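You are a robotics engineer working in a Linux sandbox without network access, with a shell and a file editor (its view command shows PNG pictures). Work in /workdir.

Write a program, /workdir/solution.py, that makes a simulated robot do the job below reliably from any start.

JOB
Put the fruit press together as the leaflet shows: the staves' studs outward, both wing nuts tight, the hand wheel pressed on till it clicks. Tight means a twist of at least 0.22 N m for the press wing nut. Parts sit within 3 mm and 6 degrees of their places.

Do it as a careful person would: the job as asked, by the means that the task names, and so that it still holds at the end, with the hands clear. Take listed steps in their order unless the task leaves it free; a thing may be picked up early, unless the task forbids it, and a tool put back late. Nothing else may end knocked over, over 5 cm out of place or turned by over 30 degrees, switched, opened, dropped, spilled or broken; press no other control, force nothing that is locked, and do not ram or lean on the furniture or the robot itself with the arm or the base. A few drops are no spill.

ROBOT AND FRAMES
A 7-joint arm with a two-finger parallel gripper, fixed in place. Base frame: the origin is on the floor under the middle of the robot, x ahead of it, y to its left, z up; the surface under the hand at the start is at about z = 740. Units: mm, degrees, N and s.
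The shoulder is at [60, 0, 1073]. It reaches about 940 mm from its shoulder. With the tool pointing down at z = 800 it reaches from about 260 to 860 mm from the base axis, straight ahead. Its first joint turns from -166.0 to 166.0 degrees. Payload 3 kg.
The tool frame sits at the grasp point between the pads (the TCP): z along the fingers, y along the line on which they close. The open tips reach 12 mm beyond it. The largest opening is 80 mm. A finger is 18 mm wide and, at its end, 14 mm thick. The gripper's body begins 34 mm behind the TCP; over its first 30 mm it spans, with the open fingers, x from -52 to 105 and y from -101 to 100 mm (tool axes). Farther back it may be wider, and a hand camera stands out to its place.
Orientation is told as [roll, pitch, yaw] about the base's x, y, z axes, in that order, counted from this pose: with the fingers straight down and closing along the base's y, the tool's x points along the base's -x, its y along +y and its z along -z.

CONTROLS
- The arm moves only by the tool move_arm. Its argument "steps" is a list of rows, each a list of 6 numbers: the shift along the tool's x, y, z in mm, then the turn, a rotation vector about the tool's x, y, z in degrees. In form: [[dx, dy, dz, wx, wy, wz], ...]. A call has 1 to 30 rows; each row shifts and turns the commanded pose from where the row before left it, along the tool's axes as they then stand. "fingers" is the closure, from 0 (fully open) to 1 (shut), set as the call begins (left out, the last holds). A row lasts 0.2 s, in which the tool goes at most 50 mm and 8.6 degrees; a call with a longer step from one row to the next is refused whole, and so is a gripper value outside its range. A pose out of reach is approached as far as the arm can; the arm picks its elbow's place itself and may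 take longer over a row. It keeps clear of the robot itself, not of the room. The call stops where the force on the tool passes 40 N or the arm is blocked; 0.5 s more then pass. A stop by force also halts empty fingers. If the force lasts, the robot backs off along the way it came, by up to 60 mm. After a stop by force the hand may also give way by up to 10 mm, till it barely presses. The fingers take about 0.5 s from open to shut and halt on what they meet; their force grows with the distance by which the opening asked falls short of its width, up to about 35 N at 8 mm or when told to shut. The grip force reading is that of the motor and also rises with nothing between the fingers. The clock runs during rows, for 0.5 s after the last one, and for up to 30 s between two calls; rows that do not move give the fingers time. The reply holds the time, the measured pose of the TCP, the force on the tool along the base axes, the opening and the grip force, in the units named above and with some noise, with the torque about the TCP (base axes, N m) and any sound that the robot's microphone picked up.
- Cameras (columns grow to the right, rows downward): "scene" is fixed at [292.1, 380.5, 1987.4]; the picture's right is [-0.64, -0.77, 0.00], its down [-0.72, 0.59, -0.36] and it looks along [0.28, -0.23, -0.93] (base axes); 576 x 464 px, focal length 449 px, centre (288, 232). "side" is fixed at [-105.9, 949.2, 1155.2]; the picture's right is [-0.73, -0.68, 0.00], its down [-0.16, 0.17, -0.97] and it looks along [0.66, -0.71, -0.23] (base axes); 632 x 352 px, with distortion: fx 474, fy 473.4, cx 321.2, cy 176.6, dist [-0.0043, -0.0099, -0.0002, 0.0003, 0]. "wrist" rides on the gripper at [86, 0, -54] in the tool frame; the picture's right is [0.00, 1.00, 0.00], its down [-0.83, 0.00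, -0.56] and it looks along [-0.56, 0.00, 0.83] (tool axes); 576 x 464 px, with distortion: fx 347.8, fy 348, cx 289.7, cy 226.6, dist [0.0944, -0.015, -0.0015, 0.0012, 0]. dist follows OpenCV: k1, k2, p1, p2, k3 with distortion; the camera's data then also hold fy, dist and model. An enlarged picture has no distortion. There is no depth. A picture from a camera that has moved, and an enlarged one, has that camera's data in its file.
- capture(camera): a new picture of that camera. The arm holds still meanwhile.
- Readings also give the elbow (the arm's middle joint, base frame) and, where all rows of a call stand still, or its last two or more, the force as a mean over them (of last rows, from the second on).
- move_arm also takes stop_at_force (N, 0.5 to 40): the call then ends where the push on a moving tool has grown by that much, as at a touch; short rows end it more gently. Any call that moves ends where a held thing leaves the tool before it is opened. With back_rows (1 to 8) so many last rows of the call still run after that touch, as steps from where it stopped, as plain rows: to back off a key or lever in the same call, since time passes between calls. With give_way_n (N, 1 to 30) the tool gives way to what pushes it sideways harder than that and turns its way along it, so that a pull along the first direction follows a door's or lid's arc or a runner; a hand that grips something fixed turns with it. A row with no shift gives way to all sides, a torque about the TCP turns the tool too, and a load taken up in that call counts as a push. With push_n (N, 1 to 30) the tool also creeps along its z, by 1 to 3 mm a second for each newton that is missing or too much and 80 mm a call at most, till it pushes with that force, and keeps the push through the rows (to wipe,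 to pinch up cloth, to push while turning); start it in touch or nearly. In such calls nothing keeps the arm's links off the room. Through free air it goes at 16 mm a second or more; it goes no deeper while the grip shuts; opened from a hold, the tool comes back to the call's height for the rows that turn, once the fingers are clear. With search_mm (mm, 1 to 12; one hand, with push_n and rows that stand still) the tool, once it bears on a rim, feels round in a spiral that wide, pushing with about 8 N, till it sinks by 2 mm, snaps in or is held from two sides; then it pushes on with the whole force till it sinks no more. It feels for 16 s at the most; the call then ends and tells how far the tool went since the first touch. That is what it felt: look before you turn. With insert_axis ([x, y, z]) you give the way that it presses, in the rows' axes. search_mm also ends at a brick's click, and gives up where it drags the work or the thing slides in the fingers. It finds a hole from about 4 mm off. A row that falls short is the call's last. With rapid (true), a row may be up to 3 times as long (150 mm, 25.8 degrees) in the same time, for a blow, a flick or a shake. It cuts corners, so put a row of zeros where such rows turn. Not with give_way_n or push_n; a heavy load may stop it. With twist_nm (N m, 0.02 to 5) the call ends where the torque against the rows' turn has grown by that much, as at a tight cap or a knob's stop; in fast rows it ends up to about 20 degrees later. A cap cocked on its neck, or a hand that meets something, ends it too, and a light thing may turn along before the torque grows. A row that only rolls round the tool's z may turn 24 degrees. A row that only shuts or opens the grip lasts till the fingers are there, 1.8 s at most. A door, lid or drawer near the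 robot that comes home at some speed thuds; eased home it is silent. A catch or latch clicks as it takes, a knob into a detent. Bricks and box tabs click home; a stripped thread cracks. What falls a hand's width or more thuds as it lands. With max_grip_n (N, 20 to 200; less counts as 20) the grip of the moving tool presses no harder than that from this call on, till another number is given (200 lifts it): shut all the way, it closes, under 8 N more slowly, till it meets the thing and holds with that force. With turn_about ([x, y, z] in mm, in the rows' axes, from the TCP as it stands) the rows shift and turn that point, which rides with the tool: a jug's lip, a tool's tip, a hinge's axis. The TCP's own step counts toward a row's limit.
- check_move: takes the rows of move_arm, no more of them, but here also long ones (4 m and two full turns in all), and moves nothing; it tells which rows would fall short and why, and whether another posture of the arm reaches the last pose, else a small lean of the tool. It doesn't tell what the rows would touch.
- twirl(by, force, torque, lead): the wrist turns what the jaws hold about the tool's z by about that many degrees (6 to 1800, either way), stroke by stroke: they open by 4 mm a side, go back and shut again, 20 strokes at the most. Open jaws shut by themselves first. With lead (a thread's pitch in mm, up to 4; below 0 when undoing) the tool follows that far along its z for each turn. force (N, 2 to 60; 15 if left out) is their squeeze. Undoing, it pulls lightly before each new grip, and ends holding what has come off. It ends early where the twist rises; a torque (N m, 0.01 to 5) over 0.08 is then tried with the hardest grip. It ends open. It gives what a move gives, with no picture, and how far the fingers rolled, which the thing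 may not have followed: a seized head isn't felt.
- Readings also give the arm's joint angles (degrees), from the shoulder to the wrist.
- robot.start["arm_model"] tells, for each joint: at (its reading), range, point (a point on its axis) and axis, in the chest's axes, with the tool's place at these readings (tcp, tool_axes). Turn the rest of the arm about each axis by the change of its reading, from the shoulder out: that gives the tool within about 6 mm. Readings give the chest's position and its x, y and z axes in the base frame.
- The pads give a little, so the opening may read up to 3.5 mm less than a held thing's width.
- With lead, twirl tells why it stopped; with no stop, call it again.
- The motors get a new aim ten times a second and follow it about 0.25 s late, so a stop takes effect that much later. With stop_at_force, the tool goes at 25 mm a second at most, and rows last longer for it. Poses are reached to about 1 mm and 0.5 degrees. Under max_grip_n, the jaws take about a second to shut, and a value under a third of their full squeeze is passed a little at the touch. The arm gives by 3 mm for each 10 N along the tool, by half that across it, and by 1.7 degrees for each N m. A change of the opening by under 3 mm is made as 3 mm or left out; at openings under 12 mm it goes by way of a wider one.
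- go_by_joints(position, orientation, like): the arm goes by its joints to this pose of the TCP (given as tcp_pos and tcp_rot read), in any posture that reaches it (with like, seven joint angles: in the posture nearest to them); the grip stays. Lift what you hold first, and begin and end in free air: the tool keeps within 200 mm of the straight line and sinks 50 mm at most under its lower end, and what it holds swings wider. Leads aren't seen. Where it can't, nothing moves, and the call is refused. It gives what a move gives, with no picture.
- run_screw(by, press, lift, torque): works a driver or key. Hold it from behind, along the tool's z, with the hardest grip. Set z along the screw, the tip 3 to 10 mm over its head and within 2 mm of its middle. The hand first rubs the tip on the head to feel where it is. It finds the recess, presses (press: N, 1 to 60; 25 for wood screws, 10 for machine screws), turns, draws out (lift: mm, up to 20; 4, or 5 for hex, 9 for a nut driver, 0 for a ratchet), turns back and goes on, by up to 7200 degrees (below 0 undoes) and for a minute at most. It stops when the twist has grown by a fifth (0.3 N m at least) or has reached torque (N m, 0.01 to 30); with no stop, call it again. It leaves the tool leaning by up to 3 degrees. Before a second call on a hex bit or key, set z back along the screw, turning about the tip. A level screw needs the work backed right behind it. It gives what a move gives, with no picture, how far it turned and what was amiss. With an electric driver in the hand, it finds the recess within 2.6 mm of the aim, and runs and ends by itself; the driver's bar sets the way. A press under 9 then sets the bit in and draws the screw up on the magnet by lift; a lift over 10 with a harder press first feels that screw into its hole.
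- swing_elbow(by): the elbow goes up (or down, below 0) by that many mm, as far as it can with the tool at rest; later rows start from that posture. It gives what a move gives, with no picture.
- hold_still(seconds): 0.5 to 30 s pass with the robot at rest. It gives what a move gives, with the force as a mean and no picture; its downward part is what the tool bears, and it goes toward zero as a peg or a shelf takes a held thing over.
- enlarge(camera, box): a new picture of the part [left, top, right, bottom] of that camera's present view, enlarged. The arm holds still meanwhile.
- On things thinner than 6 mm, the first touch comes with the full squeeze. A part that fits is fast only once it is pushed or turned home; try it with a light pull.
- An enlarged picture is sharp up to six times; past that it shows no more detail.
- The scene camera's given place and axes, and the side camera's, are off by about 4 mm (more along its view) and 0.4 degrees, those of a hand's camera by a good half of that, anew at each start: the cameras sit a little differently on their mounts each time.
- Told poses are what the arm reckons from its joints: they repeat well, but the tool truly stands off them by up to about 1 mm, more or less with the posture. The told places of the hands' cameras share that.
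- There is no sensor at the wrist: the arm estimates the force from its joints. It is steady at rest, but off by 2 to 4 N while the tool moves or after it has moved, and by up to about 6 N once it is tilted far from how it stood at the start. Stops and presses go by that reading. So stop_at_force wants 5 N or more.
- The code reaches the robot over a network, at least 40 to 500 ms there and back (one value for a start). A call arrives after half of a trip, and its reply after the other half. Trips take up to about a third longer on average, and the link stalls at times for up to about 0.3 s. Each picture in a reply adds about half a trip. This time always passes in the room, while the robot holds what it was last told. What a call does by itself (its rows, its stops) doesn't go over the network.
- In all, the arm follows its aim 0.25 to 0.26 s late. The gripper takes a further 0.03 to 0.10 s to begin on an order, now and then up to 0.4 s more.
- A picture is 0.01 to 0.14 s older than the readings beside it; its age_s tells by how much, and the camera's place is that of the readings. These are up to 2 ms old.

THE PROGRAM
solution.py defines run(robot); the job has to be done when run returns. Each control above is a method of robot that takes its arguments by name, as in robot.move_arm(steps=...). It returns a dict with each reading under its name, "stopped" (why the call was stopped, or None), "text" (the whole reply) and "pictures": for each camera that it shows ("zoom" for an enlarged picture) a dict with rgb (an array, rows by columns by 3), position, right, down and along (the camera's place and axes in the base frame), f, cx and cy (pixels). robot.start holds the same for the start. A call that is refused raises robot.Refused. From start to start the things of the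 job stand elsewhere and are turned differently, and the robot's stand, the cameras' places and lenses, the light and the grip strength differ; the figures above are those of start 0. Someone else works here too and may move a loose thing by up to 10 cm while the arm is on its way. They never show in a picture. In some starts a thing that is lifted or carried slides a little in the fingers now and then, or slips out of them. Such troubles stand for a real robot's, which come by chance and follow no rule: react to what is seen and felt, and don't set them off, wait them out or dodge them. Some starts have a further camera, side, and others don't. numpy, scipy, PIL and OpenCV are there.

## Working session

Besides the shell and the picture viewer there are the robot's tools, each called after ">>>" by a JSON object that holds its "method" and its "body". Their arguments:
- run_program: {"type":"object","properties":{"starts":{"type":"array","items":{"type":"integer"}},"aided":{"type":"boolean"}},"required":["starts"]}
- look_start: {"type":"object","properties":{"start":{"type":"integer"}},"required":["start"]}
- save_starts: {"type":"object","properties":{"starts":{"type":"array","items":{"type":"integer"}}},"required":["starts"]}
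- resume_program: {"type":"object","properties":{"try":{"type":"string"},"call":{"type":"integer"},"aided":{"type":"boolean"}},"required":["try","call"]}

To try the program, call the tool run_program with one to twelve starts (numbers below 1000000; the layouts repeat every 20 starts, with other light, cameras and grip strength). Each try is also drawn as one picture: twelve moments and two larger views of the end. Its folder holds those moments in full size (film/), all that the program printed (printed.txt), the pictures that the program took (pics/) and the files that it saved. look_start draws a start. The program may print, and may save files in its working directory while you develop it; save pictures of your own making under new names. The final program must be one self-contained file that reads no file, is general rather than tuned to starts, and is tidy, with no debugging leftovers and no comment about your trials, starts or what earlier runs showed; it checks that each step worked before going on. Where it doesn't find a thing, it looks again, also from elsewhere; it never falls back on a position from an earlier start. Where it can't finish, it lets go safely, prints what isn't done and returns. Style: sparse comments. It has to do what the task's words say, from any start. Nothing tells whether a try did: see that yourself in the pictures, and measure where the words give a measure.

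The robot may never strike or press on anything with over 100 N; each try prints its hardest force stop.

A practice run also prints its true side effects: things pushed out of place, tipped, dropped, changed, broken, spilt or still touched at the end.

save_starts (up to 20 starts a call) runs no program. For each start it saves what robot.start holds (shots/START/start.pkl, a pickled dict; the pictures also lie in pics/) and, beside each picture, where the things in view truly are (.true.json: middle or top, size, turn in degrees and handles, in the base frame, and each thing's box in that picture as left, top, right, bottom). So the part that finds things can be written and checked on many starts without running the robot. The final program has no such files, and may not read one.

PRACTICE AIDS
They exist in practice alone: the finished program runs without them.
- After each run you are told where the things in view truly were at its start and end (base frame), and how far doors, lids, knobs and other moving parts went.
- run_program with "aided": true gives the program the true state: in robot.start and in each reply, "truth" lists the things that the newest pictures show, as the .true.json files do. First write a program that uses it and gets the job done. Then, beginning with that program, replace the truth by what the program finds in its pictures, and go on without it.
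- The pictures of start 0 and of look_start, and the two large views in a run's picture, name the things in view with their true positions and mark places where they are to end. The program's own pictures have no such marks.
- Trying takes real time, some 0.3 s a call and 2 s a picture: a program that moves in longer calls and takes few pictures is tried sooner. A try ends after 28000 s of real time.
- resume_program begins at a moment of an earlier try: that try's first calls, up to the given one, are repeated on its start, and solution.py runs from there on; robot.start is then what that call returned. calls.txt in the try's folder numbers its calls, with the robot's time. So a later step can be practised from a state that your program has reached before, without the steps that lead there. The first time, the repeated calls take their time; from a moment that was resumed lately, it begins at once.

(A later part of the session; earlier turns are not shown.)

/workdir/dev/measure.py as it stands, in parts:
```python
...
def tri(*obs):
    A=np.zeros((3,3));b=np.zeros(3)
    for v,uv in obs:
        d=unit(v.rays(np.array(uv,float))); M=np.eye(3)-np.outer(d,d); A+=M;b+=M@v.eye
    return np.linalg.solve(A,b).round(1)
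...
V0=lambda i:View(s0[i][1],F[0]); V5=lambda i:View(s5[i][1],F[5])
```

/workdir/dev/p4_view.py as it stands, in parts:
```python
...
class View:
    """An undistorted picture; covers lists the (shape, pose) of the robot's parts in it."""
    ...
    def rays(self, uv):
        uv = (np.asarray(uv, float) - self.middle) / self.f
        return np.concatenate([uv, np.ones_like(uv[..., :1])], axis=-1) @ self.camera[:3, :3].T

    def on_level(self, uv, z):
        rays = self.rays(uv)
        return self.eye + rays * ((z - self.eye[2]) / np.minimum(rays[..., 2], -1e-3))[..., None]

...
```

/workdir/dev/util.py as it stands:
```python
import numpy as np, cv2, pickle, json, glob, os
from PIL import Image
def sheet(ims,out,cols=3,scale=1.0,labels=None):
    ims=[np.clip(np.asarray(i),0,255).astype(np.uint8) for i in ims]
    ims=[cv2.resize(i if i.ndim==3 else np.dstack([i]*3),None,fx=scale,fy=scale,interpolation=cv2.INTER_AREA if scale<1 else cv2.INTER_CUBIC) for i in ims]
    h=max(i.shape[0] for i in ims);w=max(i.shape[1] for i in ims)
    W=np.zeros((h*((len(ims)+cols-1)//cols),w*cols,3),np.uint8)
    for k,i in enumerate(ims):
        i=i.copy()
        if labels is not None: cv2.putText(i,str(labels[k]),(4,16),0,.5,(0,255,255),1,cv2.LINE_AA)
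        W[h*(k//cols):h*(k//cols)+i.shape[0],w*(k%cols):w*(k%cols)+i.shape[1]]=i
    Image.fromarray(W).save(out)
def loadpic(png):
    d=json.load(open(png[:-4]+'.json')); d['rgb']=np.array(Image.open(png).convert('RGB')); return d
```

View /tmp/m1.png

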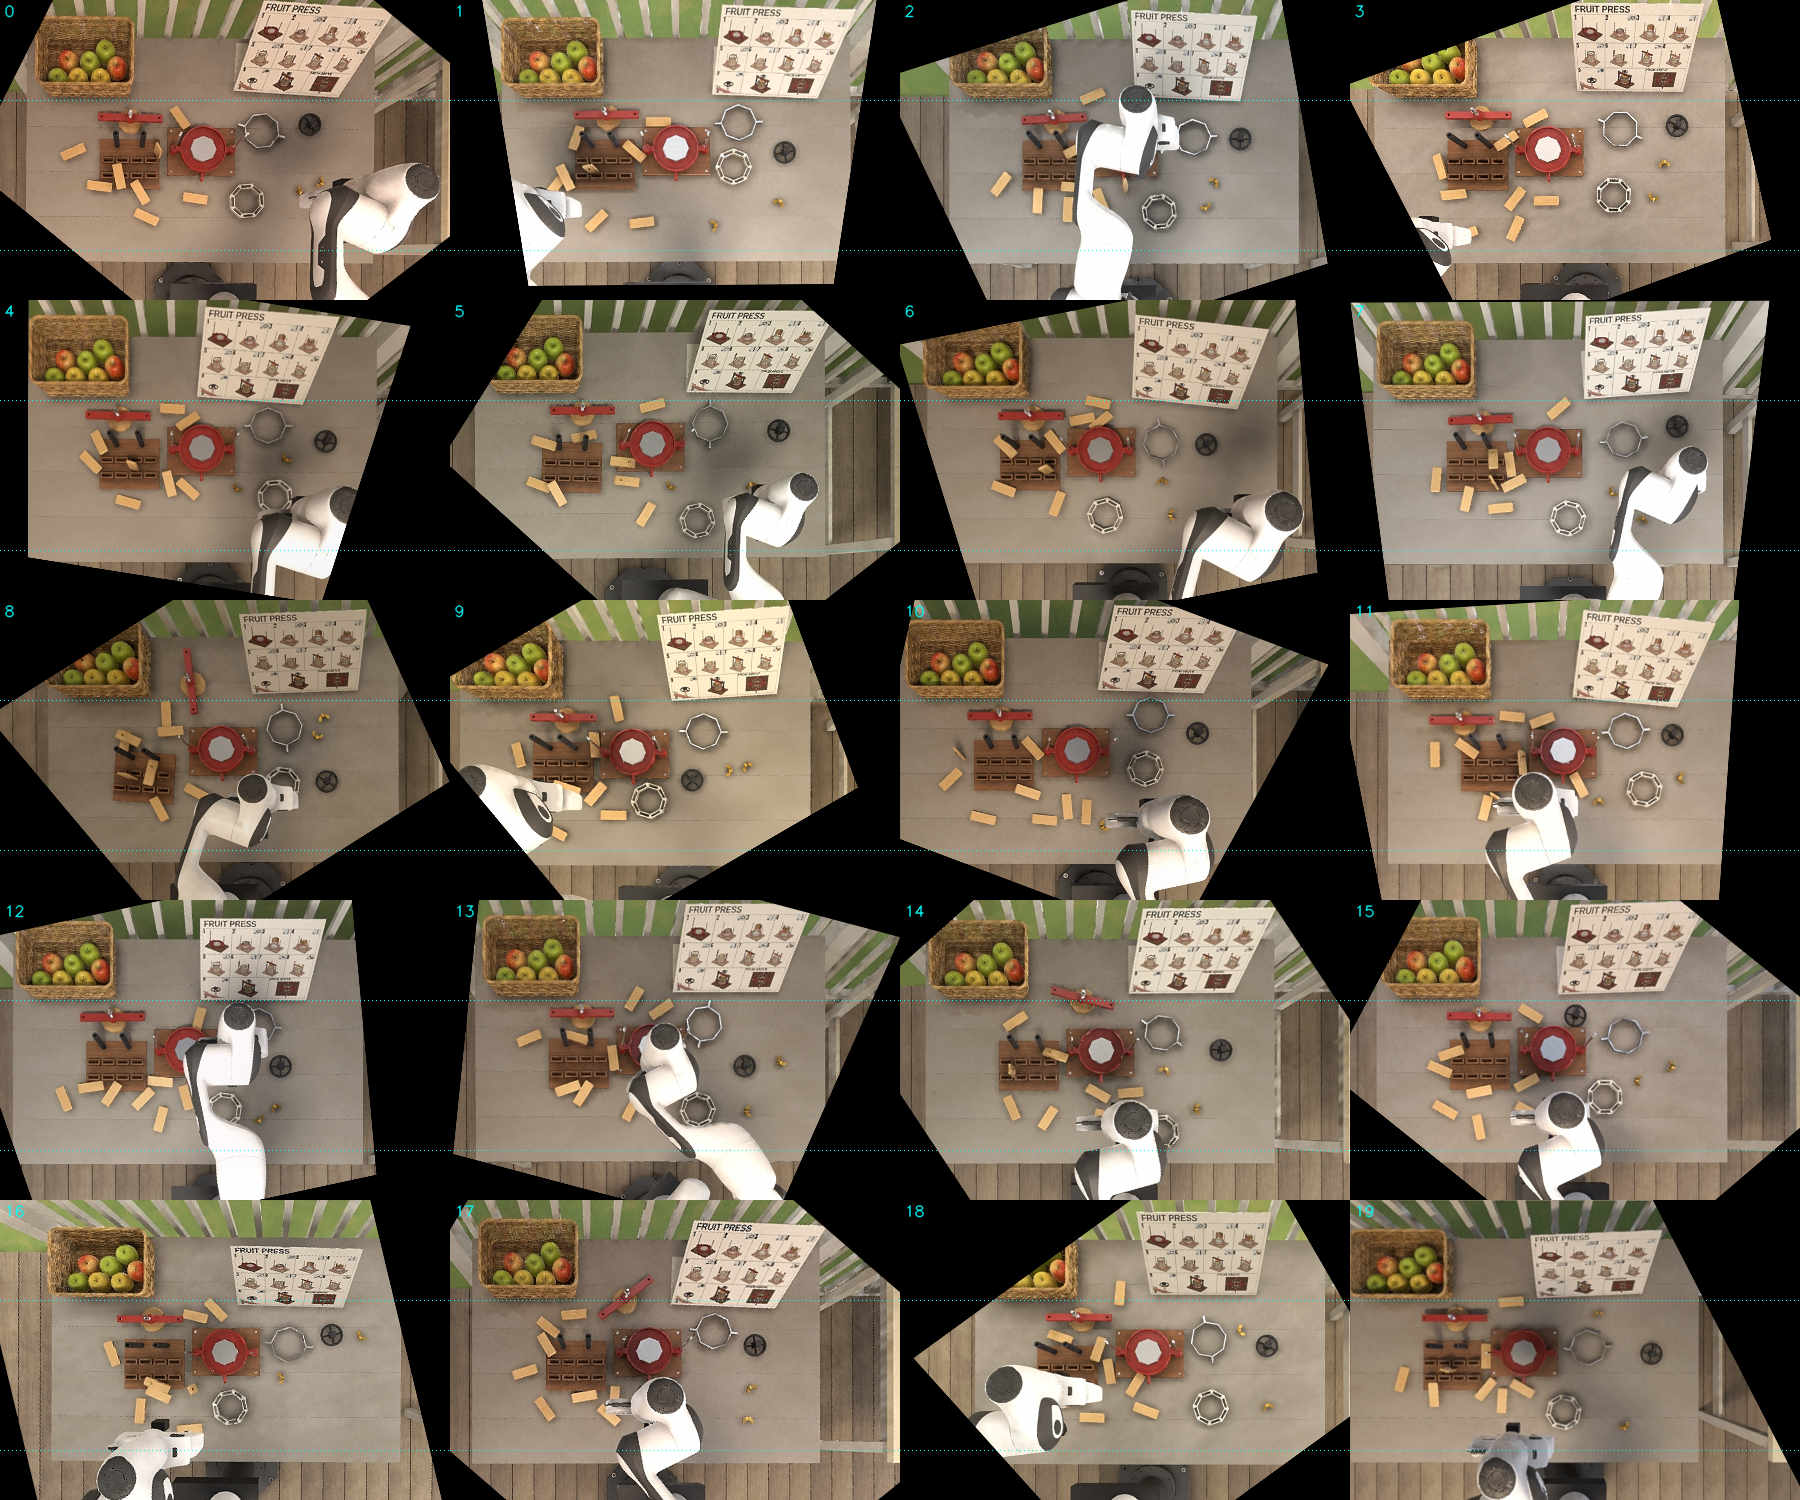

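```bash
cd /workdir; cat > /tmp/t.py <<'E'
import sys; sys.path.insert(0,'/workdir/dev')
from measure import *
from types import SimpleNamespace as NS
d=pickle.load(open('shots/0/start.pkl','rb')); a=View(d['pictures']['scene']); b=View(d['pictures']['side'])
z1=View(loadpic('runs/002_start0/pics/001_zoom.png')); z2=View(loadpic('runs/004_start0/pics/050_zoom.png'))
print('leaflet TL',tri((z1,(49,200)),(z2,(118,155))),'BR',tri((z1,(505,287)),(z2,(373,298))),'TR',z2.rays([315,143]), z2.on_level(np.array([[183,343],[373,298],[106,322]]),740).round())
print('basket',tri((a,(98,162)),(b,(195,178))),V0(9).on_level(np.array([[276,300],[575,340]]),740).round())
ims=[]
for s in (1,7):
    d=pickle.load(open(f'shots/{s}/start.pkl','rb'))
    ims+=[d['pictures']['scene']['rgb'][:352],d['pictures']['side']['rgb']]
sheet(ims,'/tmp/m1.png',2,1.3)
E
python3 /tmp/t.py
```

```text
leaflet TL [1088.6  -40.1 1002.9] BR [ 912.3 -443.2  744.9] TR [ 0.6449068  -0.77630344 -0.087793  ] [[ 961.  -42.  740.]
 [ 928. -457.  740.]
 [1136.  -41.  740.]]
basket [1044.   329.6  883.7] [[914. 393. 740.]
 [914. 598. 740.]]
```

View /tmp/m1.png

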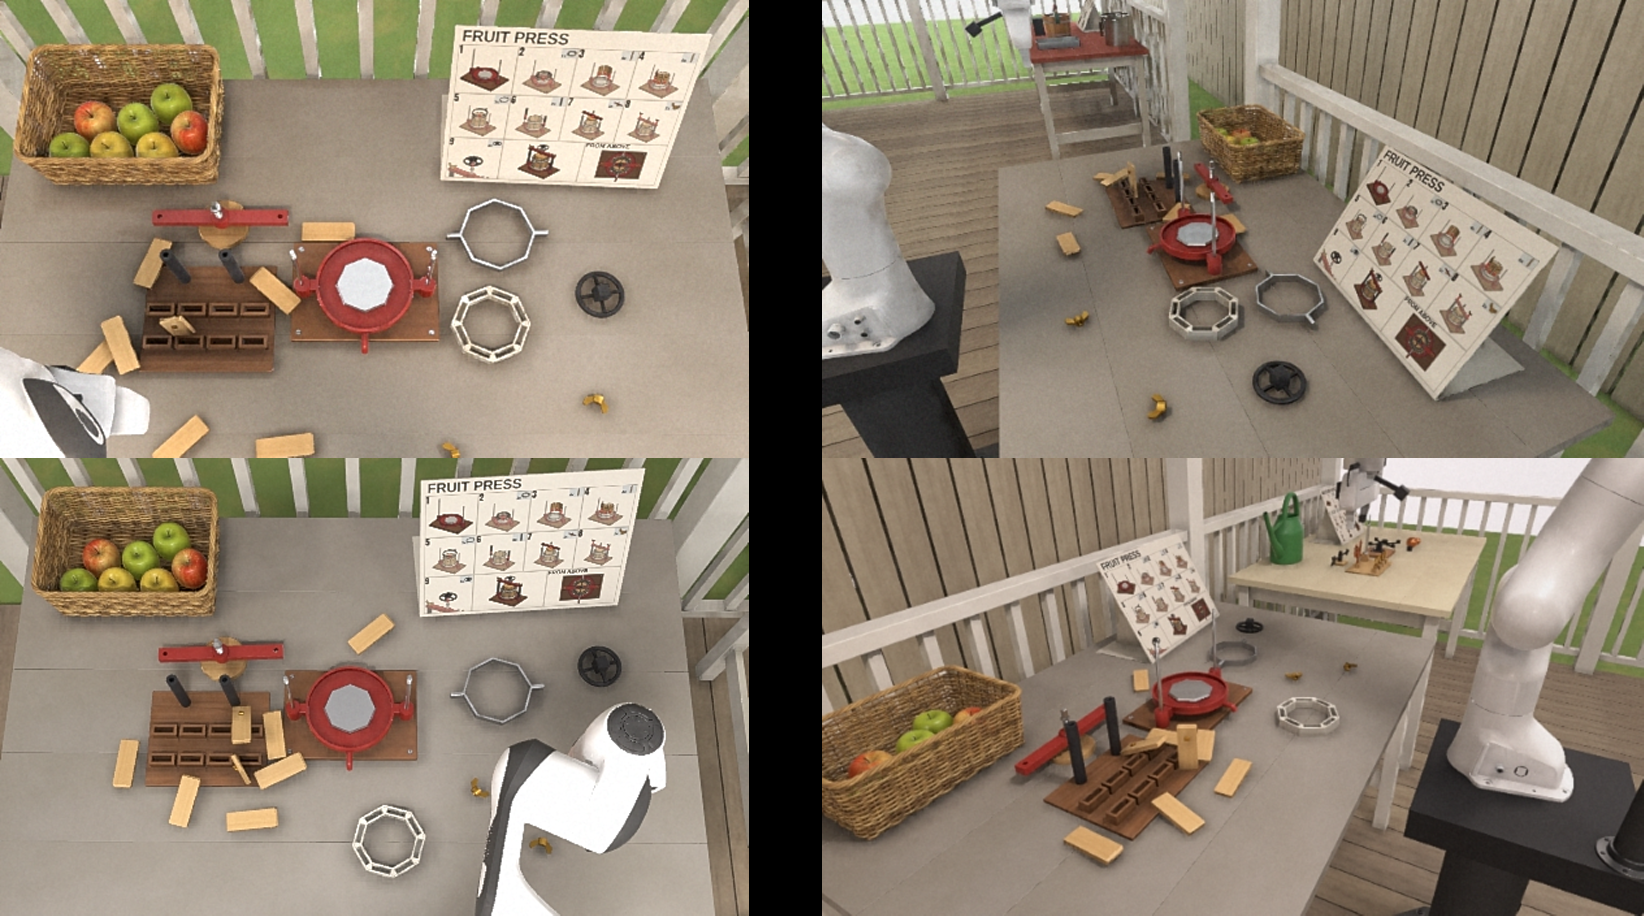

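```bash
cd /workdir; ls; ls dev runs; cat dev/p1_geom.py dev/p2_shape.py dev/p4_view.py
```

```text
dev
pics
runs
shots
solution.py
start0
dev:
arm0.py
lib0.py
meas1.py
meas2.py
meas3.py
meas4.py
measure.py
mont.py
p1_geom.py
p2_shape.py
p4_view.py
util.py

runs:
002_start0
003_start0
004_start0
005_start0
005_start5
005_start9
006_start0
006_start5
import itertools

import cv2
import numpy as np
from scipy import ndimage
from scipy.spatial import ConvexHull, cKDTree
from scipy.spatial.transform import Rotation

X, Y, Z = np.eye(3)
DOWN = np.diag([-1.0, 1.0, -1.0])


# ---------------------------------------------------------------- geometry

def rot(vector):
    return Rotation.from_rotvec(np.radians(vector)).as_matrix()


def rotvec(R):
    return np.degrees(Rotation.from_matrix(R).as_rotvec())


def pose(p=(0, 0, 0), R=np.eye(3)):
    T = np.eye(4)
    T[:3, :3], T[:3, 3] = R, p
    return T


def turn(vector):
    return pose(R=rot(vector))


def flat(x, y, z, yaw):
    return pose((x, y, z), rot(Z * yaw))


def inv(T):
    return pose(-T[:3, :3].T @ T[:3, 3], T[:3, :3].T)


def apply(T, points):
    return np.asarray(points, float) @ T[:3, :3].T + T[:3, 3]


def moved(T, shift):
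    return pose(T[:3, 3] + shift, T[:3, :3])


def norm(v):
    return np.linalg.norm(v, axis=-1)


def unit(v):
    return v / np.maximum(norm(v), 1e-9)[..., None]


def heading(v):
    return np.degrees(np.arctan2(v[1], v[0]))


def toward(angle):
    return np.array([np.cos(np.radians(angle)), np.sin(np.radians(angle)), 0.0])


def wrap(angle, period=360.0):
    return (angle + period / 2) % period - period / 2


def angle_between(a, b):
    return np.degrees(np.arccos(np.clip(unit(a) @ unit(b), -1, 1)))


def align(a, b):
    """The smallest rotation that takes direction a to direction b."""
    return rot(unit(np.cross(a, b)) * angle_between(a, b))


def gap(A, B):
    return norm(A[:3, 3] - B[:3, 3]), norm(rotvec(A[:3, :3].T @ B[:3, :3]))


def line(A, B, step=40.0, swing=8.0):
    """Poses after A, up to B."""
    w = rotvec(B[:3, :3] @ A[:3, :3].T)
    n = int(max(1, np.ceil(norm(B[:3, 3] - A[:3, 3]) / step), np.ceil(norm(w) / swing)))
    return [pose(A[:3, 3] + (B[:3, 3] - A[:3, 3]) * k / n, rot(w * k / n) @ A[:3, :3]) for k in range(1, n + 1)]


# ---------------------------------------------------------------- shapes

def block(x, y, z):
    """Corners of a box; a single number is a half width."""
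    spans = [(-s, s) if np.isscalar(s) else s for s in (x, y, z)]
    return np.array(list(itertools.product(*spans)), float)


def circle(r, z, n=24, at=(0, 0)):
    a = np.arange(n) * 2 * np.pi / n
    return np.column_stack([at[0] + r * np.cos(a), at[1] + r * np.sin(a), np.full(n, float(z))])


def lathe(profile, n=24, at=(0, 0)):
    return np.vstack([circle(r, z, n, at) for r, z in profile])


def stack(profile):
    """Corners of a box with bevels, from (half x, half y, z) levels."""
    return np.vstack([block(x, y, (z,)) for x, y, z in profile])


def around(corners, n):
    return [corners @ rot(Z * 360 * k / n).T for k in range(n)]


def wall(profile, n=8):
    """The n straight pieces of a closed wall with a (distance, z) profile and a corner on x."""
    half = np.pi / n
    piece = np.array([(a, s * a * np.tan(half), z) for a, z in profile for s in (-1, 1)])
    return around(piece @ rot(Z * 180 / n).T, n)


class Solid:
    def __init__(self, corners):
        self.corners = np.array(corners, float)
        self.hull = ConvexHull(self.corners)
        self.planes = self.hull.equations[np.unique(self.hull.equations.round(4), axis=0, return_index=True)[1]]
        self.centre = (self.corners.min(0) + self.corners.max(0)) / 2
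        self.radius = norm(self.corners - self.centre).max()

    def depth(self, points):
        return -(points @ self.planes[:, :3].T + self.planes[:, 3]).max(-1)

    def edges(self):
        normals = self.hull.equations[:, :3]
        for face, others in enumerate(self.hull.neighbors):
            for k, other in enumerate(others):
                if face < other and normals[face] @ normals[other] < 0.9999:
                    yield np.delete(self.hull.simplices[face], k), normals[face], normals[other]

    def skin(self, step):
        points = []
        for a, b, c in self.corners[self.hull.simplices]:
            n = int(np.ceil(max(norm(b - a), norm(c - a), norm(c - b)) / step))
            i, j = np.triu_indices(n + 1)
            points.append(a + np.outer(j - i, b - a) / n + np.outer(i, c - a) / n)
        return np.vstack(points)

    def hides(self, points, eye):
        ray = eye - points
        along = np.clip(((self.centre - points) * ray).sum(1) / (ray * ray).sum(1), 0, 1)
        near = np.flatnonzero(norm(points + along[:, None] * ray - self.centre) < self.radius)
        hidden = np.zeros(len(points), bool)
        height = points[near] @ self.planes[:, :3].T + self.planes[:, 3] + 0.05
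        rate = ray[near] @ self.planes[:, :3].T + 1e-9
        cut = -height / rate
        enter = np.where(rate < 0, cut, 0).max(1, initial=0)
        hidden[near] = enter < np.where(rate > 0, cut, 1).min(1, initial=1)
        return hidden


class Shape:
    """A rigid body made of convex solids, with points along its edges and level circles (marks)."""

    def __init__(self, solids, marks=(), step=3.0):
        self.solids = [Solid(s) for s in solids]
        rows = []
        for solid in self.solids:
            for ends, n1, n2 in solid.edges():
                a, b = solid.corners[ends]
                n = max(1, round(norm(b - a) / step))
                rows += [(a + (b - a) * (k + 0.5) / n, unit(b - a), n1, n2) for k in range(n)]
        p, t, n1, n2 = np.array(rows).transpose(1, 0, 2)
        in1, in2 = unit(n1 * (n1 * n2).sum(1)[:, None] - n2), unit(n2 * (n1 * n2).sum(1)[:, None] - n1)
        buried = self.holds(p + 0.2 * (n1 + in1)) & self.holds(p + 0.2 * (n2 + in2))
        for n, inward in ((n1, in1), (n2, in2)):
            buried |= self.holds(p - 0.2 * inward - 0.02 * n) & ~self.holds(p - 0.2 * inward + 0.02 * n)
        rows = [r for r, b in zip(rows, buried) if not b]
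        for r, z, at, up in marks:
            ring = circle(r, z, max(12, round(6.3 * r / step)), at)
            rows += [(c, unit(np.cross(Z, c - (*at, z))), Z * up, Z * up) for c in ring]
        self.points, self.tangents, self.n1, self.n2 = np.array(rows).transpose(1, 0, 2)
        bend = (self.n1 * self.n2).sum(1)
        self.sharp = (bend < 0.9) | (bend > 0.99999)
        corners = np.vstack([s.corners for s in self.solids])
        self.corners = corners[ConvexHull(corners).vertices]
        self.centre = (corners.min(0) + corners.max(0)) / 2
        self.radius = norm(corners - self.centre).max()
        skin = np.vstack([corners, self.points] + [s.skin(5) for s in self.solids])
        self.cloud = skin[np.unique((skin / 4).round(), axis=0, return_index=True)[1]]

    def holds(self, points):
        return np.any([s.depth(points) > 0 for s in self.solids], axis=0)

    def hides(self, T, points, eye):
        back = inv(T)
        points, eye = apply(back, points), apply(back, eye)
        hidden = np.zeros(len(points), bool)
        for solid in self.solids:
            hidden |= solid.hides(points, eye)
        return hidden

    def seen(self, T, eye):
        """Indices of the edge points that show from the eye."""
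        ray = apply(inv(T), eye) - self.points
        f1, f2 = (ray * self.n1).sum(1) > 0, (ray * self.n2).sum(1) > 0
        index = np.flatnonzero((f1 ^ f2) | (f1 & f2 & self.sharp))
        return index[~self.hides(T, apply(T, self.points[index]), eye)]


# ---------------------------------------------------------------- pictures

class View:
    """An undistorted picture; covers lists the (shape, pose) of the robot's parts in it."""

    def __init__(self, picture, fix=np.eye(4), covers=()):
        self.told = pose(picture["position"], Rotation.from_matrix(
            np.column_stack([picture[k] for k in ("right", "down", "along")])).as_matrix())
        self.camera = self.told @ fix
        self.covers = list(covers)
        self.f, self.middle = picture["f"], np.array([picture["cx"], picture["cy"]]) - 0.5
        rgb = np.asarray(picture["rgb"], np.float32)
        if picture.get("dist") is not None:
            K = np.array([[self.f, 0, self.middle[0]], [0, picture["fy"], self.middle[1]], [0, 0, 1]])
            plain = K.copy()
            plain[1, 1] = self.f
            maps = cv2.initUndistortRectifyMap(K, np.array(picture["dist"], float), None, plain, rgb.shape[1::-1], cv2.CV_32FC1)
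            rgb = cv2.remap(rgb, *maps, cv2.INTER_CUBIC, borderMode=cv2.BORDER_REPLICATE)
        self.rgb = rgb
        self.size = np.array(rgb.shape[1::-1])
        self.blurred = {}

    @property
    def eye(self):
        return self.camera[:3, 3]

    def project(self, points):
        c = (points - self.eye) @ self.camera[:3, :3]
        return self.f * c[..., :2] / np.maximum(c[..., 2:], 1) + self.middle, c[..., 2]

    def rays(self, uv):
        uv = (np.asarray(uv, float) - self.middle) / self.f
        return np.concatenate([uv, np.ones_like(uv[..., :1])], axis=-1) @ self.camera[:3, :3].T

    def on_level(self, uv, z):
        rays = self.rays(uv)
        return self.eye + rays * ((z - self.eye[2]) / np.minimum(rays[..., 2], -1e-3))[..., None]

    def inside(self, uv, border=3):
        return ((uv > border) & (uv < self.size - 1 - border)).all(-1)

    def soft(self, sigma):
        if sigma not in self.blurred:
            self.blurred[sigma] = cv2.GaussianBlur(np.sqrt(np.maximum(self.rgb, 0) + 12) * 20, (0, 0), sigma)
        return self.blurred[sigma]

    def outline(self, shape, T, others=()):
        """Visible edge points of a shape: index, pixel, pixel normal and mm per pixel."""
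        index = shape.seen(T, self.eye)
        p = apply(T, shape.points[index])
        uv, depth = self.project(p)
        run = self.project(p + 0.1 * shape.tangents[index] @ T[:3, :3].T)[0] - uv
        keep = self.inside(uv) & (depth > 20) & (norm(run) * depth / self.f > 0.025)
        for other, place in itertools.chain(others, self.covers):
            keep[keep] = ~other.hides(place, p[keep], self.eye)
        return index[keep], uv[keep], unit(run[keep])[:, ::-1] * (1, -1), depth[keep] / self.f

    def edges(self, uv, normal, reach):
        """Offsets (pixels) and strengths of the clearest edges across each point."""
        scale = float(np.clip(2.0 ** np.round(np.log2(reach / 8)), 1, 8))
        s = np.arange(-reach - 1.5 * scale, reach + 1.6 * scale, 0.5 * scale)
        side = np.array([-1.5, 0, 1.5]) * scale
        at = uv[:, None, None] + side[:, None, None] * (normal[:, ::-1] * (1, -1))[:, None, None] + s[:, None] * normal[:, None, None]
        grid = at.reshape(-1, len(s), 2).astype(np.float32)
        strip = cv2.remap(self.soft(0.7 * scale), grid, None, cv2.INTER_LINEAR, borderMode=cv2.BORDER_REPLICATE).reshape(*at.shape[:3], 3)
        mean = strip.mean(1)
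        across = norm(mean[:, 2:] - mean[:, :-2])
        along = norm(strip[:, 2, 1:-1] - strip[:, 0, 1:-1]) / 3
        before, here, after = across[:, :-2], across[:, 1:-1], across[:, 2:]
        strength = np.where((here > before) & (here >= after), here - 1.5 * along[:, 1:-1], 0)
        offset = s[2:-2] + 0.25 * scale * (before - after) / np.minimum(before - 2 * here + after, -1e-6)
        best = np.argsort(-strength, axis=1)[:, :4]
        return np.take_along_axis(offset, best, 1), np.maximum(np.take_along_axis(strength, best, 1), 0)


def pick_edges(offset, strength, spread):
    """Per point, the miss to the likeliest edge and its weight; offset and spread in mm."""
    clear = np.clip((strength - 1.5) / 4, 0, 1) * np.sqrt(strength / (strength.max(1, keepdims=True) + 1e-6))
    weight = clear / (1 + (offset / spread[:, None]) ** 2) ** 2
    best = weight.argmax(1)[:, None]
    return np.take_along_axis(offset, best, 1)[:, 0], np.take_along_axis(weight, best, 1)[:, 0]
```

```bash
cd /workdir; cat dev/arm0.py dev/measure.py dev/util.py; cat shots/0/pics/000_scene.true.json | head -c 3000
```

```text
class Kin:
    def __init__(self, start):
        m = start["arm_model"]
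        chest = pose(start["chest position"], np.array(start["chest axes"]).T)
        self.at = np.array(m["at"], float)
        self.low, self.high = np.array(m["range"], float).T
        self.points = apply(chest, m["point"])
        self.axes = unit(np.array(m["axis"]) @ chest[:3, :3].T)
        self.tool = chest @ pose(m["tcp"], np.array(m["tool_axes"]).T)
        self.cross = np.array([np.cross(np.eye(3), a) for a in self.axes])

    def forward(self, q):
        n = len(q)
        R, t = np.tile(np.eye(3), (n, 1, 1)), np.zeros((n, 3))
        points, axes = np.empty((n, 7, 3)), np.empty((n, 7, 3))
        a = np.radians(q - self.at)[:, :, None, None]
        steps = np.eye(3) + np.sin(a) * self.cross + (1 - np.cos(a)) * (self.cross @ self.cross)
        for i in range(7):
            points[:, i], axes[:, i] = R @ self.points[i] + t, R @ self.axes[i]
            R = R @ steps[:, i]
            t = points[:, i] - R @ self.points[i]
        return R @ self.tool[:3, :3], R @ self.tool[:3, 3] + t, points, axes

    def solve(self, q, goals, rounds=4):
        for k in range(rounds + 1):
            R, p, points, axes = self.forward(q)
            e = np.hstack([(goals[:, :3, 3] - p) / 300, Rotation.from_matrix(goals[:, :3, :3] @ R.transpose(0, 2, 1)).as_rotvec()])
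            if k == rounds:
                return q, norm(e) * 300
            J = np.concatenate([np.cross(axes, p[:, None] - points) / 300, axes], axis=2)
            dq = np.degrees((J @ np.linalg.solve(J.transpose(0, 2, 1) @ J + 1e-3 * np.eye(6), e[..., None]))[..., 0])
            dq /= np.maximum(1, np.abs(dq).max(axis=1) / 20)[:, None]
            q = np.clip(q + dq, self.low, self.high)


def read_pose(d):
    return pose(d["tcp_pos"], Rotation.from_euler("xyz", d["tcp_rot"], degrees=True).as_matrix() @ DOWN)


class Arm0:
    def __init__(self, robot):
        self.robot = robot; self.kin = Kin(robot.start); self.take(robot.start); self.aim = self.pose; self.log=[]
    def take(self, d):
        self.d = d; self.pose = read_pose(d); self.q = np.array(d["joint angles"]); return d
    def send(self, poses, **k):
        for i in range(0, len(poses), 30):
            rows = []; q0=self.q
            for T in poses[i:i+30]:
                D = inv(self.aim) @ T
                rows.append([float(v) for v in (*D[:3, 3], *rotvec(D[:3, :3]))]); self.aim = T
            d = self.take(self.robot.move_arm(steps=rows, **k))
            self.log.append((q0,poses[i:i+30],self.q,self.pose,d['text']))
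            if d["stopped"] or "out of reach" in d["text"]:
                self.aim = self.pose; break
        return d
    def split(self, T):
        tilt = align(-Z, T[:3, 2])
        return rotvec(tilt), heading((tilt.T @ T[:3, :3] @ DOWN)[:, 0])
    def go(self, B, **k):
        A = self.aim
        (ta, ya), (tb, yb) = self.split(A), self.split(B)
        best=None
        for dy in (wrap(yb - ya), wrap(yb - ya) - 360 * np.sign(wrap(yb - ya))):
            n = int(max(1, np.ceil(gap(A, B)[0] / 45), np.ceil((abs(dy) + norm(tb - ta)) / 8.2)))
            path = [pose(A[:3, 3] + (B[:3, 3] - A[:3, 3]) * s, rot(ta + (tb - ta) * s) @ rot(Z * (ya + dy * s)) @ DOWN) for s in np.arange(1, n + 1) / n]
            q = self.q[None]; worst = 0
            for T in path:
                q, e = self.kin.solve(q, T[None]); worst = max(worst, e[0])
            if worst < 3:
                d=self.send(path, **k); return d
        print("unreachable", np.round(B[:3, 3]))
    def view(self, target, dist, yaw, tilt):
        R = rot(Z * yaw) @ rot(Y * (34 - tilt)) @ DOWN
        return self.go(pose(np.array(target, float) - R @ (np.array([-.56, 0, .83]) * dist + [86, 0, -54]), R))
exec(open('/workdir/dev/p1_geom.py').read()); exec(open('/workdir/dev/p2_shape.py').read()); exec(open('/workdir/dev/p4_view.py').read())
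from util import *
def draw(view,items,img=None,k=1):
    img=np.ascontiguousarray(np.clip(view.rgb,0,255).astype(np.uint8)) if img is None else img
    if k!=1: img=cv2.resize(img,None,fx=k,fy=k,interpolation=cv2.INTER_CUBIC)
    for sh,T in items:
        i,uv,n,mm=view.outline(sh,T,[(a,b) for a,b in items if b is not T])
        for u in (uv+.5)*k-.5: cv2.circle(img,tuple(int(round(c*16)) for c in u),14,(0,255,0),-1,cv2.LINE_AA,4)
    return img
def tie(shape,solids,marks):
    # express each sample as weights on the corner list
    V=np.vstack(solids); out=[]
    segs=[];o=0
    for s in shape.solids:
        segs+=[e+o for e,_,_ in s.edges()]; o+=len(s.corners)
    segs=np.array(segs); A=V[segs[:,0]];B=V[segs[:,1]]
    nm=sum(max(12,round(6.3*m[0]/shape.step)) for m in marks)
    P=shape.points[:len(shape.points)-nm]
    t=np.clip(((P[:,None]-A)*(B-A)).sum(2)/((B-A)**2).sum(1),0,1)
    j=norm(A+t[...,None]*(B-A)-P[:,None]).argmin(1); t=t[np.arange(len(P)),j]
    ns=[max(12,round(6.3*m[0]/shape.step)) for m in marks]
    def pts(solids,marks):
        V=np.vstack(solids)
        return np.vstack([V[segs[j,0]]*(1-t[:,None])+V[segs[j,1]]*t[:,None]]+[circle(m[0],m[1],n,m[2]) for m,n in zip(marks,ns)])
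    return pts
def measure(make,P,free,T,views,sched=(4,3,2,1.2,.8,.5,.4),step=2,posesig=(9,9,9,9,9,9),viewsig=(.3,.04),verbose=True,others=(),corr=None,fixsig=(2.5,.3)):
    P=dict(P); nv=len(views); corr=[np.eye(4) for v in views] if corr is None else corr
    base=[v.camera.copy() for v in views]; xf=np.zeros(6); xs=np.zeros(6*nv); xp=np.zeros(6); T0=T.copy()
    for reach in sched:
        so,ma=make(P); sh=Shape(so,ma,step); sh.step=step; pts=tie(sh,so,ma)
        dP=[(pts(*make({**P,k:P[k]+.01}))-sh.points)/.01 for k in free]
        J=[];O=[];S=[];MM=[]
        for vi,v in enumerate(views):
            i,uv,n,mm=v.outline(sh,T,others)
            if len(i)<3: continue
            off,st=v.edges(uv,n,max(3,reach*1.5/mm.mean()))
            p=apply(T,sh.points[i]); r=unit(p-v.eye); m=unit(np.cross(r,sh.tangents[i]@T[:3,:3].T))
            m*=np.sign(((v.project(p+m*.1)[0]-uv)*n).sum(1))[:,None]
            g=((v.project(p+m*.1)[0]-uv)*n).sum(1)*10
            j=np.zeros((len(i),12+6*nv+len(free))); j[:,-6:-3]=-m@v.camera[:3,:3]; j[:,-3:]=-np.radians(np.cross(p-v.eye,m))@v.camera[:3,:3]
            j[:,:3]=m; j[:,3:6]=np.radians(np.cross(p-T[:3,3],m))
            j[:,6+6*vi:9+6*vi]=-m; j[:,9+6*vi:12+6*vi]=-np.radians(np.cross(p-v.eye,m))
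            for k,d in enumerate(dP): j[:,6+6*nv+k]=((d[i]@T[:3,:3].T)*m).sum(1)
            J.append(j);O.append(off/g[:,None]);S.append(st);MM.append(mm)
        J=np.vstack(J);O=np.vstack(O);S=np.vstack(S);MM=np.concatenate(MM)
        pr=np.concatenate([1/np.array(posesig,float)**2,np.tile([1/viewsig[0]**2]*3+[1/viewsig[1]**2]*3,nv),np.full(len(free),1/3.**2),[1/fixsig[0]**2]*3+[1/fixsig[1]**2]*3])
        x0=np.concatenate([xp,xs,np.zeros(len(free)),xf]); x=np.zeros(J.shape[1])
        for sp in (1,.7,.5,.4,.3):
            spread=np.maximum(reach*sp,.5*MM)
            e,w=pick_edges(O-(J@x)[:,None],S,spread); w=w/np.maximum(spread,.3)**2*.2
            H=J.T@(J*w[:,None])+np.diag(pr); x+=np.linalg.solve(H,J.T@(w*e)-pr*(x0+x))
        xf+=x[-6:]; xp+=x[:6]; xs+=x[6:6+6*nv]
        T=pose(T[:3,3]+x[:3],rot(x[3:6])@T[:3,:3])
        for vi,v in enumerate(views):
            y=x[6+6*vi:12+6*vi]; v.camera=pose(v.camera[:3,3]+y[:3],rot(y[3:])@v.camera[:3,:3])@pose(x[-6:-3],rot(x[-3:]))
        for k,name in enumerate(free): P[name]+=x[6+6*nv+k]
    sd=np.sqrt(np.diag(np.linalg.inv(H)))[6+6*nv:]
    if verbose:
        print('pose',T[:3,3].round(2),rotvec(T[:3,:3]).round(2),'inl %.2f'%np.mean((abs(e)<np.maximum(.3,.7*MM))&(w>0)))
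        print(' '.join(f'{k}={P[k]:.2f}({s:.2f})' for k,s in zip(free,sd)))
        print('fix',xf.round(2),'jitter',np.abs(xs.reshape(-1,6)).max(0).round(2))
    measure.fix=pose(xf[:3],rot(xf[3:]))
    return P,T,Shape(*make(P),step)
def tri(*obs):
    A=np.zeros((3,3));b=np.zeros(3)
    for v,uv in obs:
        d=unit(v.rays(np.array(uv,float))); M=np.eye(3)-np.outer(d,d); A+=M;b+=M@v.eye
    return np.linalg.solve(A,b).round(1)
s0,l0=pickle.load(open('/workdir/runs/006_start0/meas.pkl','rb')); s5,l5=pickle.load(open('/workdir/runs/006_start5/meas.pkl','rb'))
F={0:np.eye(4),5:np.eye(4)}
V0=lambda i:View(s0[i][1],F[0]); V5=lambda i:View(s5[i][1],F[5])
import numpy as np, cv2, pickle, json, glob, os
from PIL import Image
def sheet(ims,out,cols=3,scale=1.0,labels=None):
    ims=[np.clip(np.asarray(i),0,255).astype(np.uint8) for i in ims]
    ims=[cv2.resize(i if i.ndim==3 else np.dstack([i]*3),None,fx=scale,fy=scale,interpolation=cv2.INTER_AREA if scale<1 else cv2.INTER_CUBIC) for i in ims]
    h=max(i.shape[0] for i in ims);w=max(i.shape[1] for i in ims)
    W=np.zeros((h*((len(ims)+cols-1)//cols),w*cols,3),np.uint8)
    for k,i in enumerate(ims):
        i=i.copy()
        if labels is not None: cv2.putText(i,str(labels[k]),(4,16),0,.5,(0,255,255),1,cv2.LINE_AA)
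        W[h*(k//cols):h*(k//cols)+i.shape[0],w*(k%cols):w*(k%cols)+i.shape[1]]=i
    Image.fromarray(W).save(out)
def loadpic(png):
    d=json.load(open(png[:-4]+'.json')); d['rgb']=np.array(Image.open(png).convert('RGB')); return d
{"time_s": 0.0, "things": [{"name": "stave ring", "centre": [495.0, -81.0, 751.0], "size": [142.0, 142.0, 22.0], "yaw": 162.0, "tilt": 0, "foot_top_z": [740.0, 762.0], "box": [342, 218, 388, 263]}, {"name": "basket stave", "centre": [549.0, 504.0, 750.0], "size": [36.0, 14.0, 100.0], "yaw": 173.0, "tilt": 90, "foot_top_z": [743.0, 757.0], "box": [171, 338, 210, 369]}, {"name": "basket stave", "centre": [685.0, 609.0, 746.0], "size": [36.0, 14.0, 100.0], "yaw": -154.0, "tilt": 86, "foot_top_z": [735.0, 756.0], "box": [114, 320, 146, 358]}, {"name": "basket stave", "centre": [585.0, 426.0, 770.0], "size": [36.0, 14.0, 100.0], "yaw": 102.0, "tilt": 90, "foot_top_z": [763.0, 777.0], "box": [188, 307, 223, 340]}, {"name": "basket stave", "centre": [527.0, 342.0, 749.0], "size": [36.0, 14.0, 100.0], "yaw": -59.0, "tilt": 94, "foot_top_z": [738.0, 760.0], "box": [224, 310, 262, 334]}, {"name": "basket stave", "centre": [679.0, 274.0, 798.0], "size": [36.0, 14.0, 100.0], "yaw": 30.0, "tilt": 0, "foot_top_z": [748.0, 848.0], "box": [220, 253, 237, 270]}, {"name": "basket stave", "centre": [824.0, 187.0, 750.0], "size": [36.0, 14.0, 100.0], "yaw": -58.0, "tilt": 82, "foot_top_z": [735.0, 765.0], "box": [208, 203, 242, 222]}, {"name": "basket stave", "centre": [504.0, 122.0, 746.0], "size": [36.0, 14.0, 100.0], "yaw": 173.0, "tilt": 86, "foot_top_z": [735.0, 756.0], "box": [292, 266, 328, 293]}, {"name": "basket stave", "centre": [428.0, 316.0, 746.0], "size": [36.0, 14.0, 100.0], "yaw": -25.0, "tilt": 86, "foot_top_z": [735.0, 756.0], "box": [254, 334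, 292, 356]}, {"name": "basket hoop", "centre": [774.0, -138.0, 749.0], "size": [143.0, 192.0, 18.0], "yaw": 165.0, "tilt": 0, "foot_top_z": [740.0, 758.0], "box": [290, 145, 346, 185]}, {"name": "press yoke", "centre": [812.0, 383.0, 789.0], "size": [252.0, 98.0, 99.0], "yaw": -91.0, "tilt": 0, "foot_top_z": [740.0, 839.0], "box": [130, 223, 211, 282]}, {"name": "post sleeve", "centre": [715.0, 435.0, 810.0], "size": [22.0, 22.0, 125.0], "yaw": -90.0, "tilt": 0, "foot_top_z": [748.0, 873.0], "box": [162, 276, 181, 295]}, {"name": "post sleeve", "centre": [715.0, 335.0, 810.0], "size": [22.0, 22.0, 125.0], "yaw": -90.0, "tilt": 0, "foot_top_z": [748.0, 873.0], "box": [194, 252, 210, 273]}, {"name": "press wing nut", "centre": [572.0, -377.0, 749.0], "size": [44.0, 18.0, 25.0], "yaw": 149.0, "tilt": 90, "foot_top_z": [740.0, 758.0], "box": [412, 160, 422, 173]}, {"name": "press wing nut", "centre": [537.0, -300.0, 749.0], "size": [44.0, 18.0, 25.0], "yaw": 32.0, "tilt": 90, "foot_top_z": [740.0, 758.0], "box": [401, 183, 414, 193]}, {"name": "hand wheel", "centre": [805.0, -337.0, 755.0], "size": [90.0, 90.0, 30.0], "yaw": 32.0, "tilt": 0, "foot_top_z": [740.0, 770.0], "box": [344, 113, 372, 137]}]}
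```

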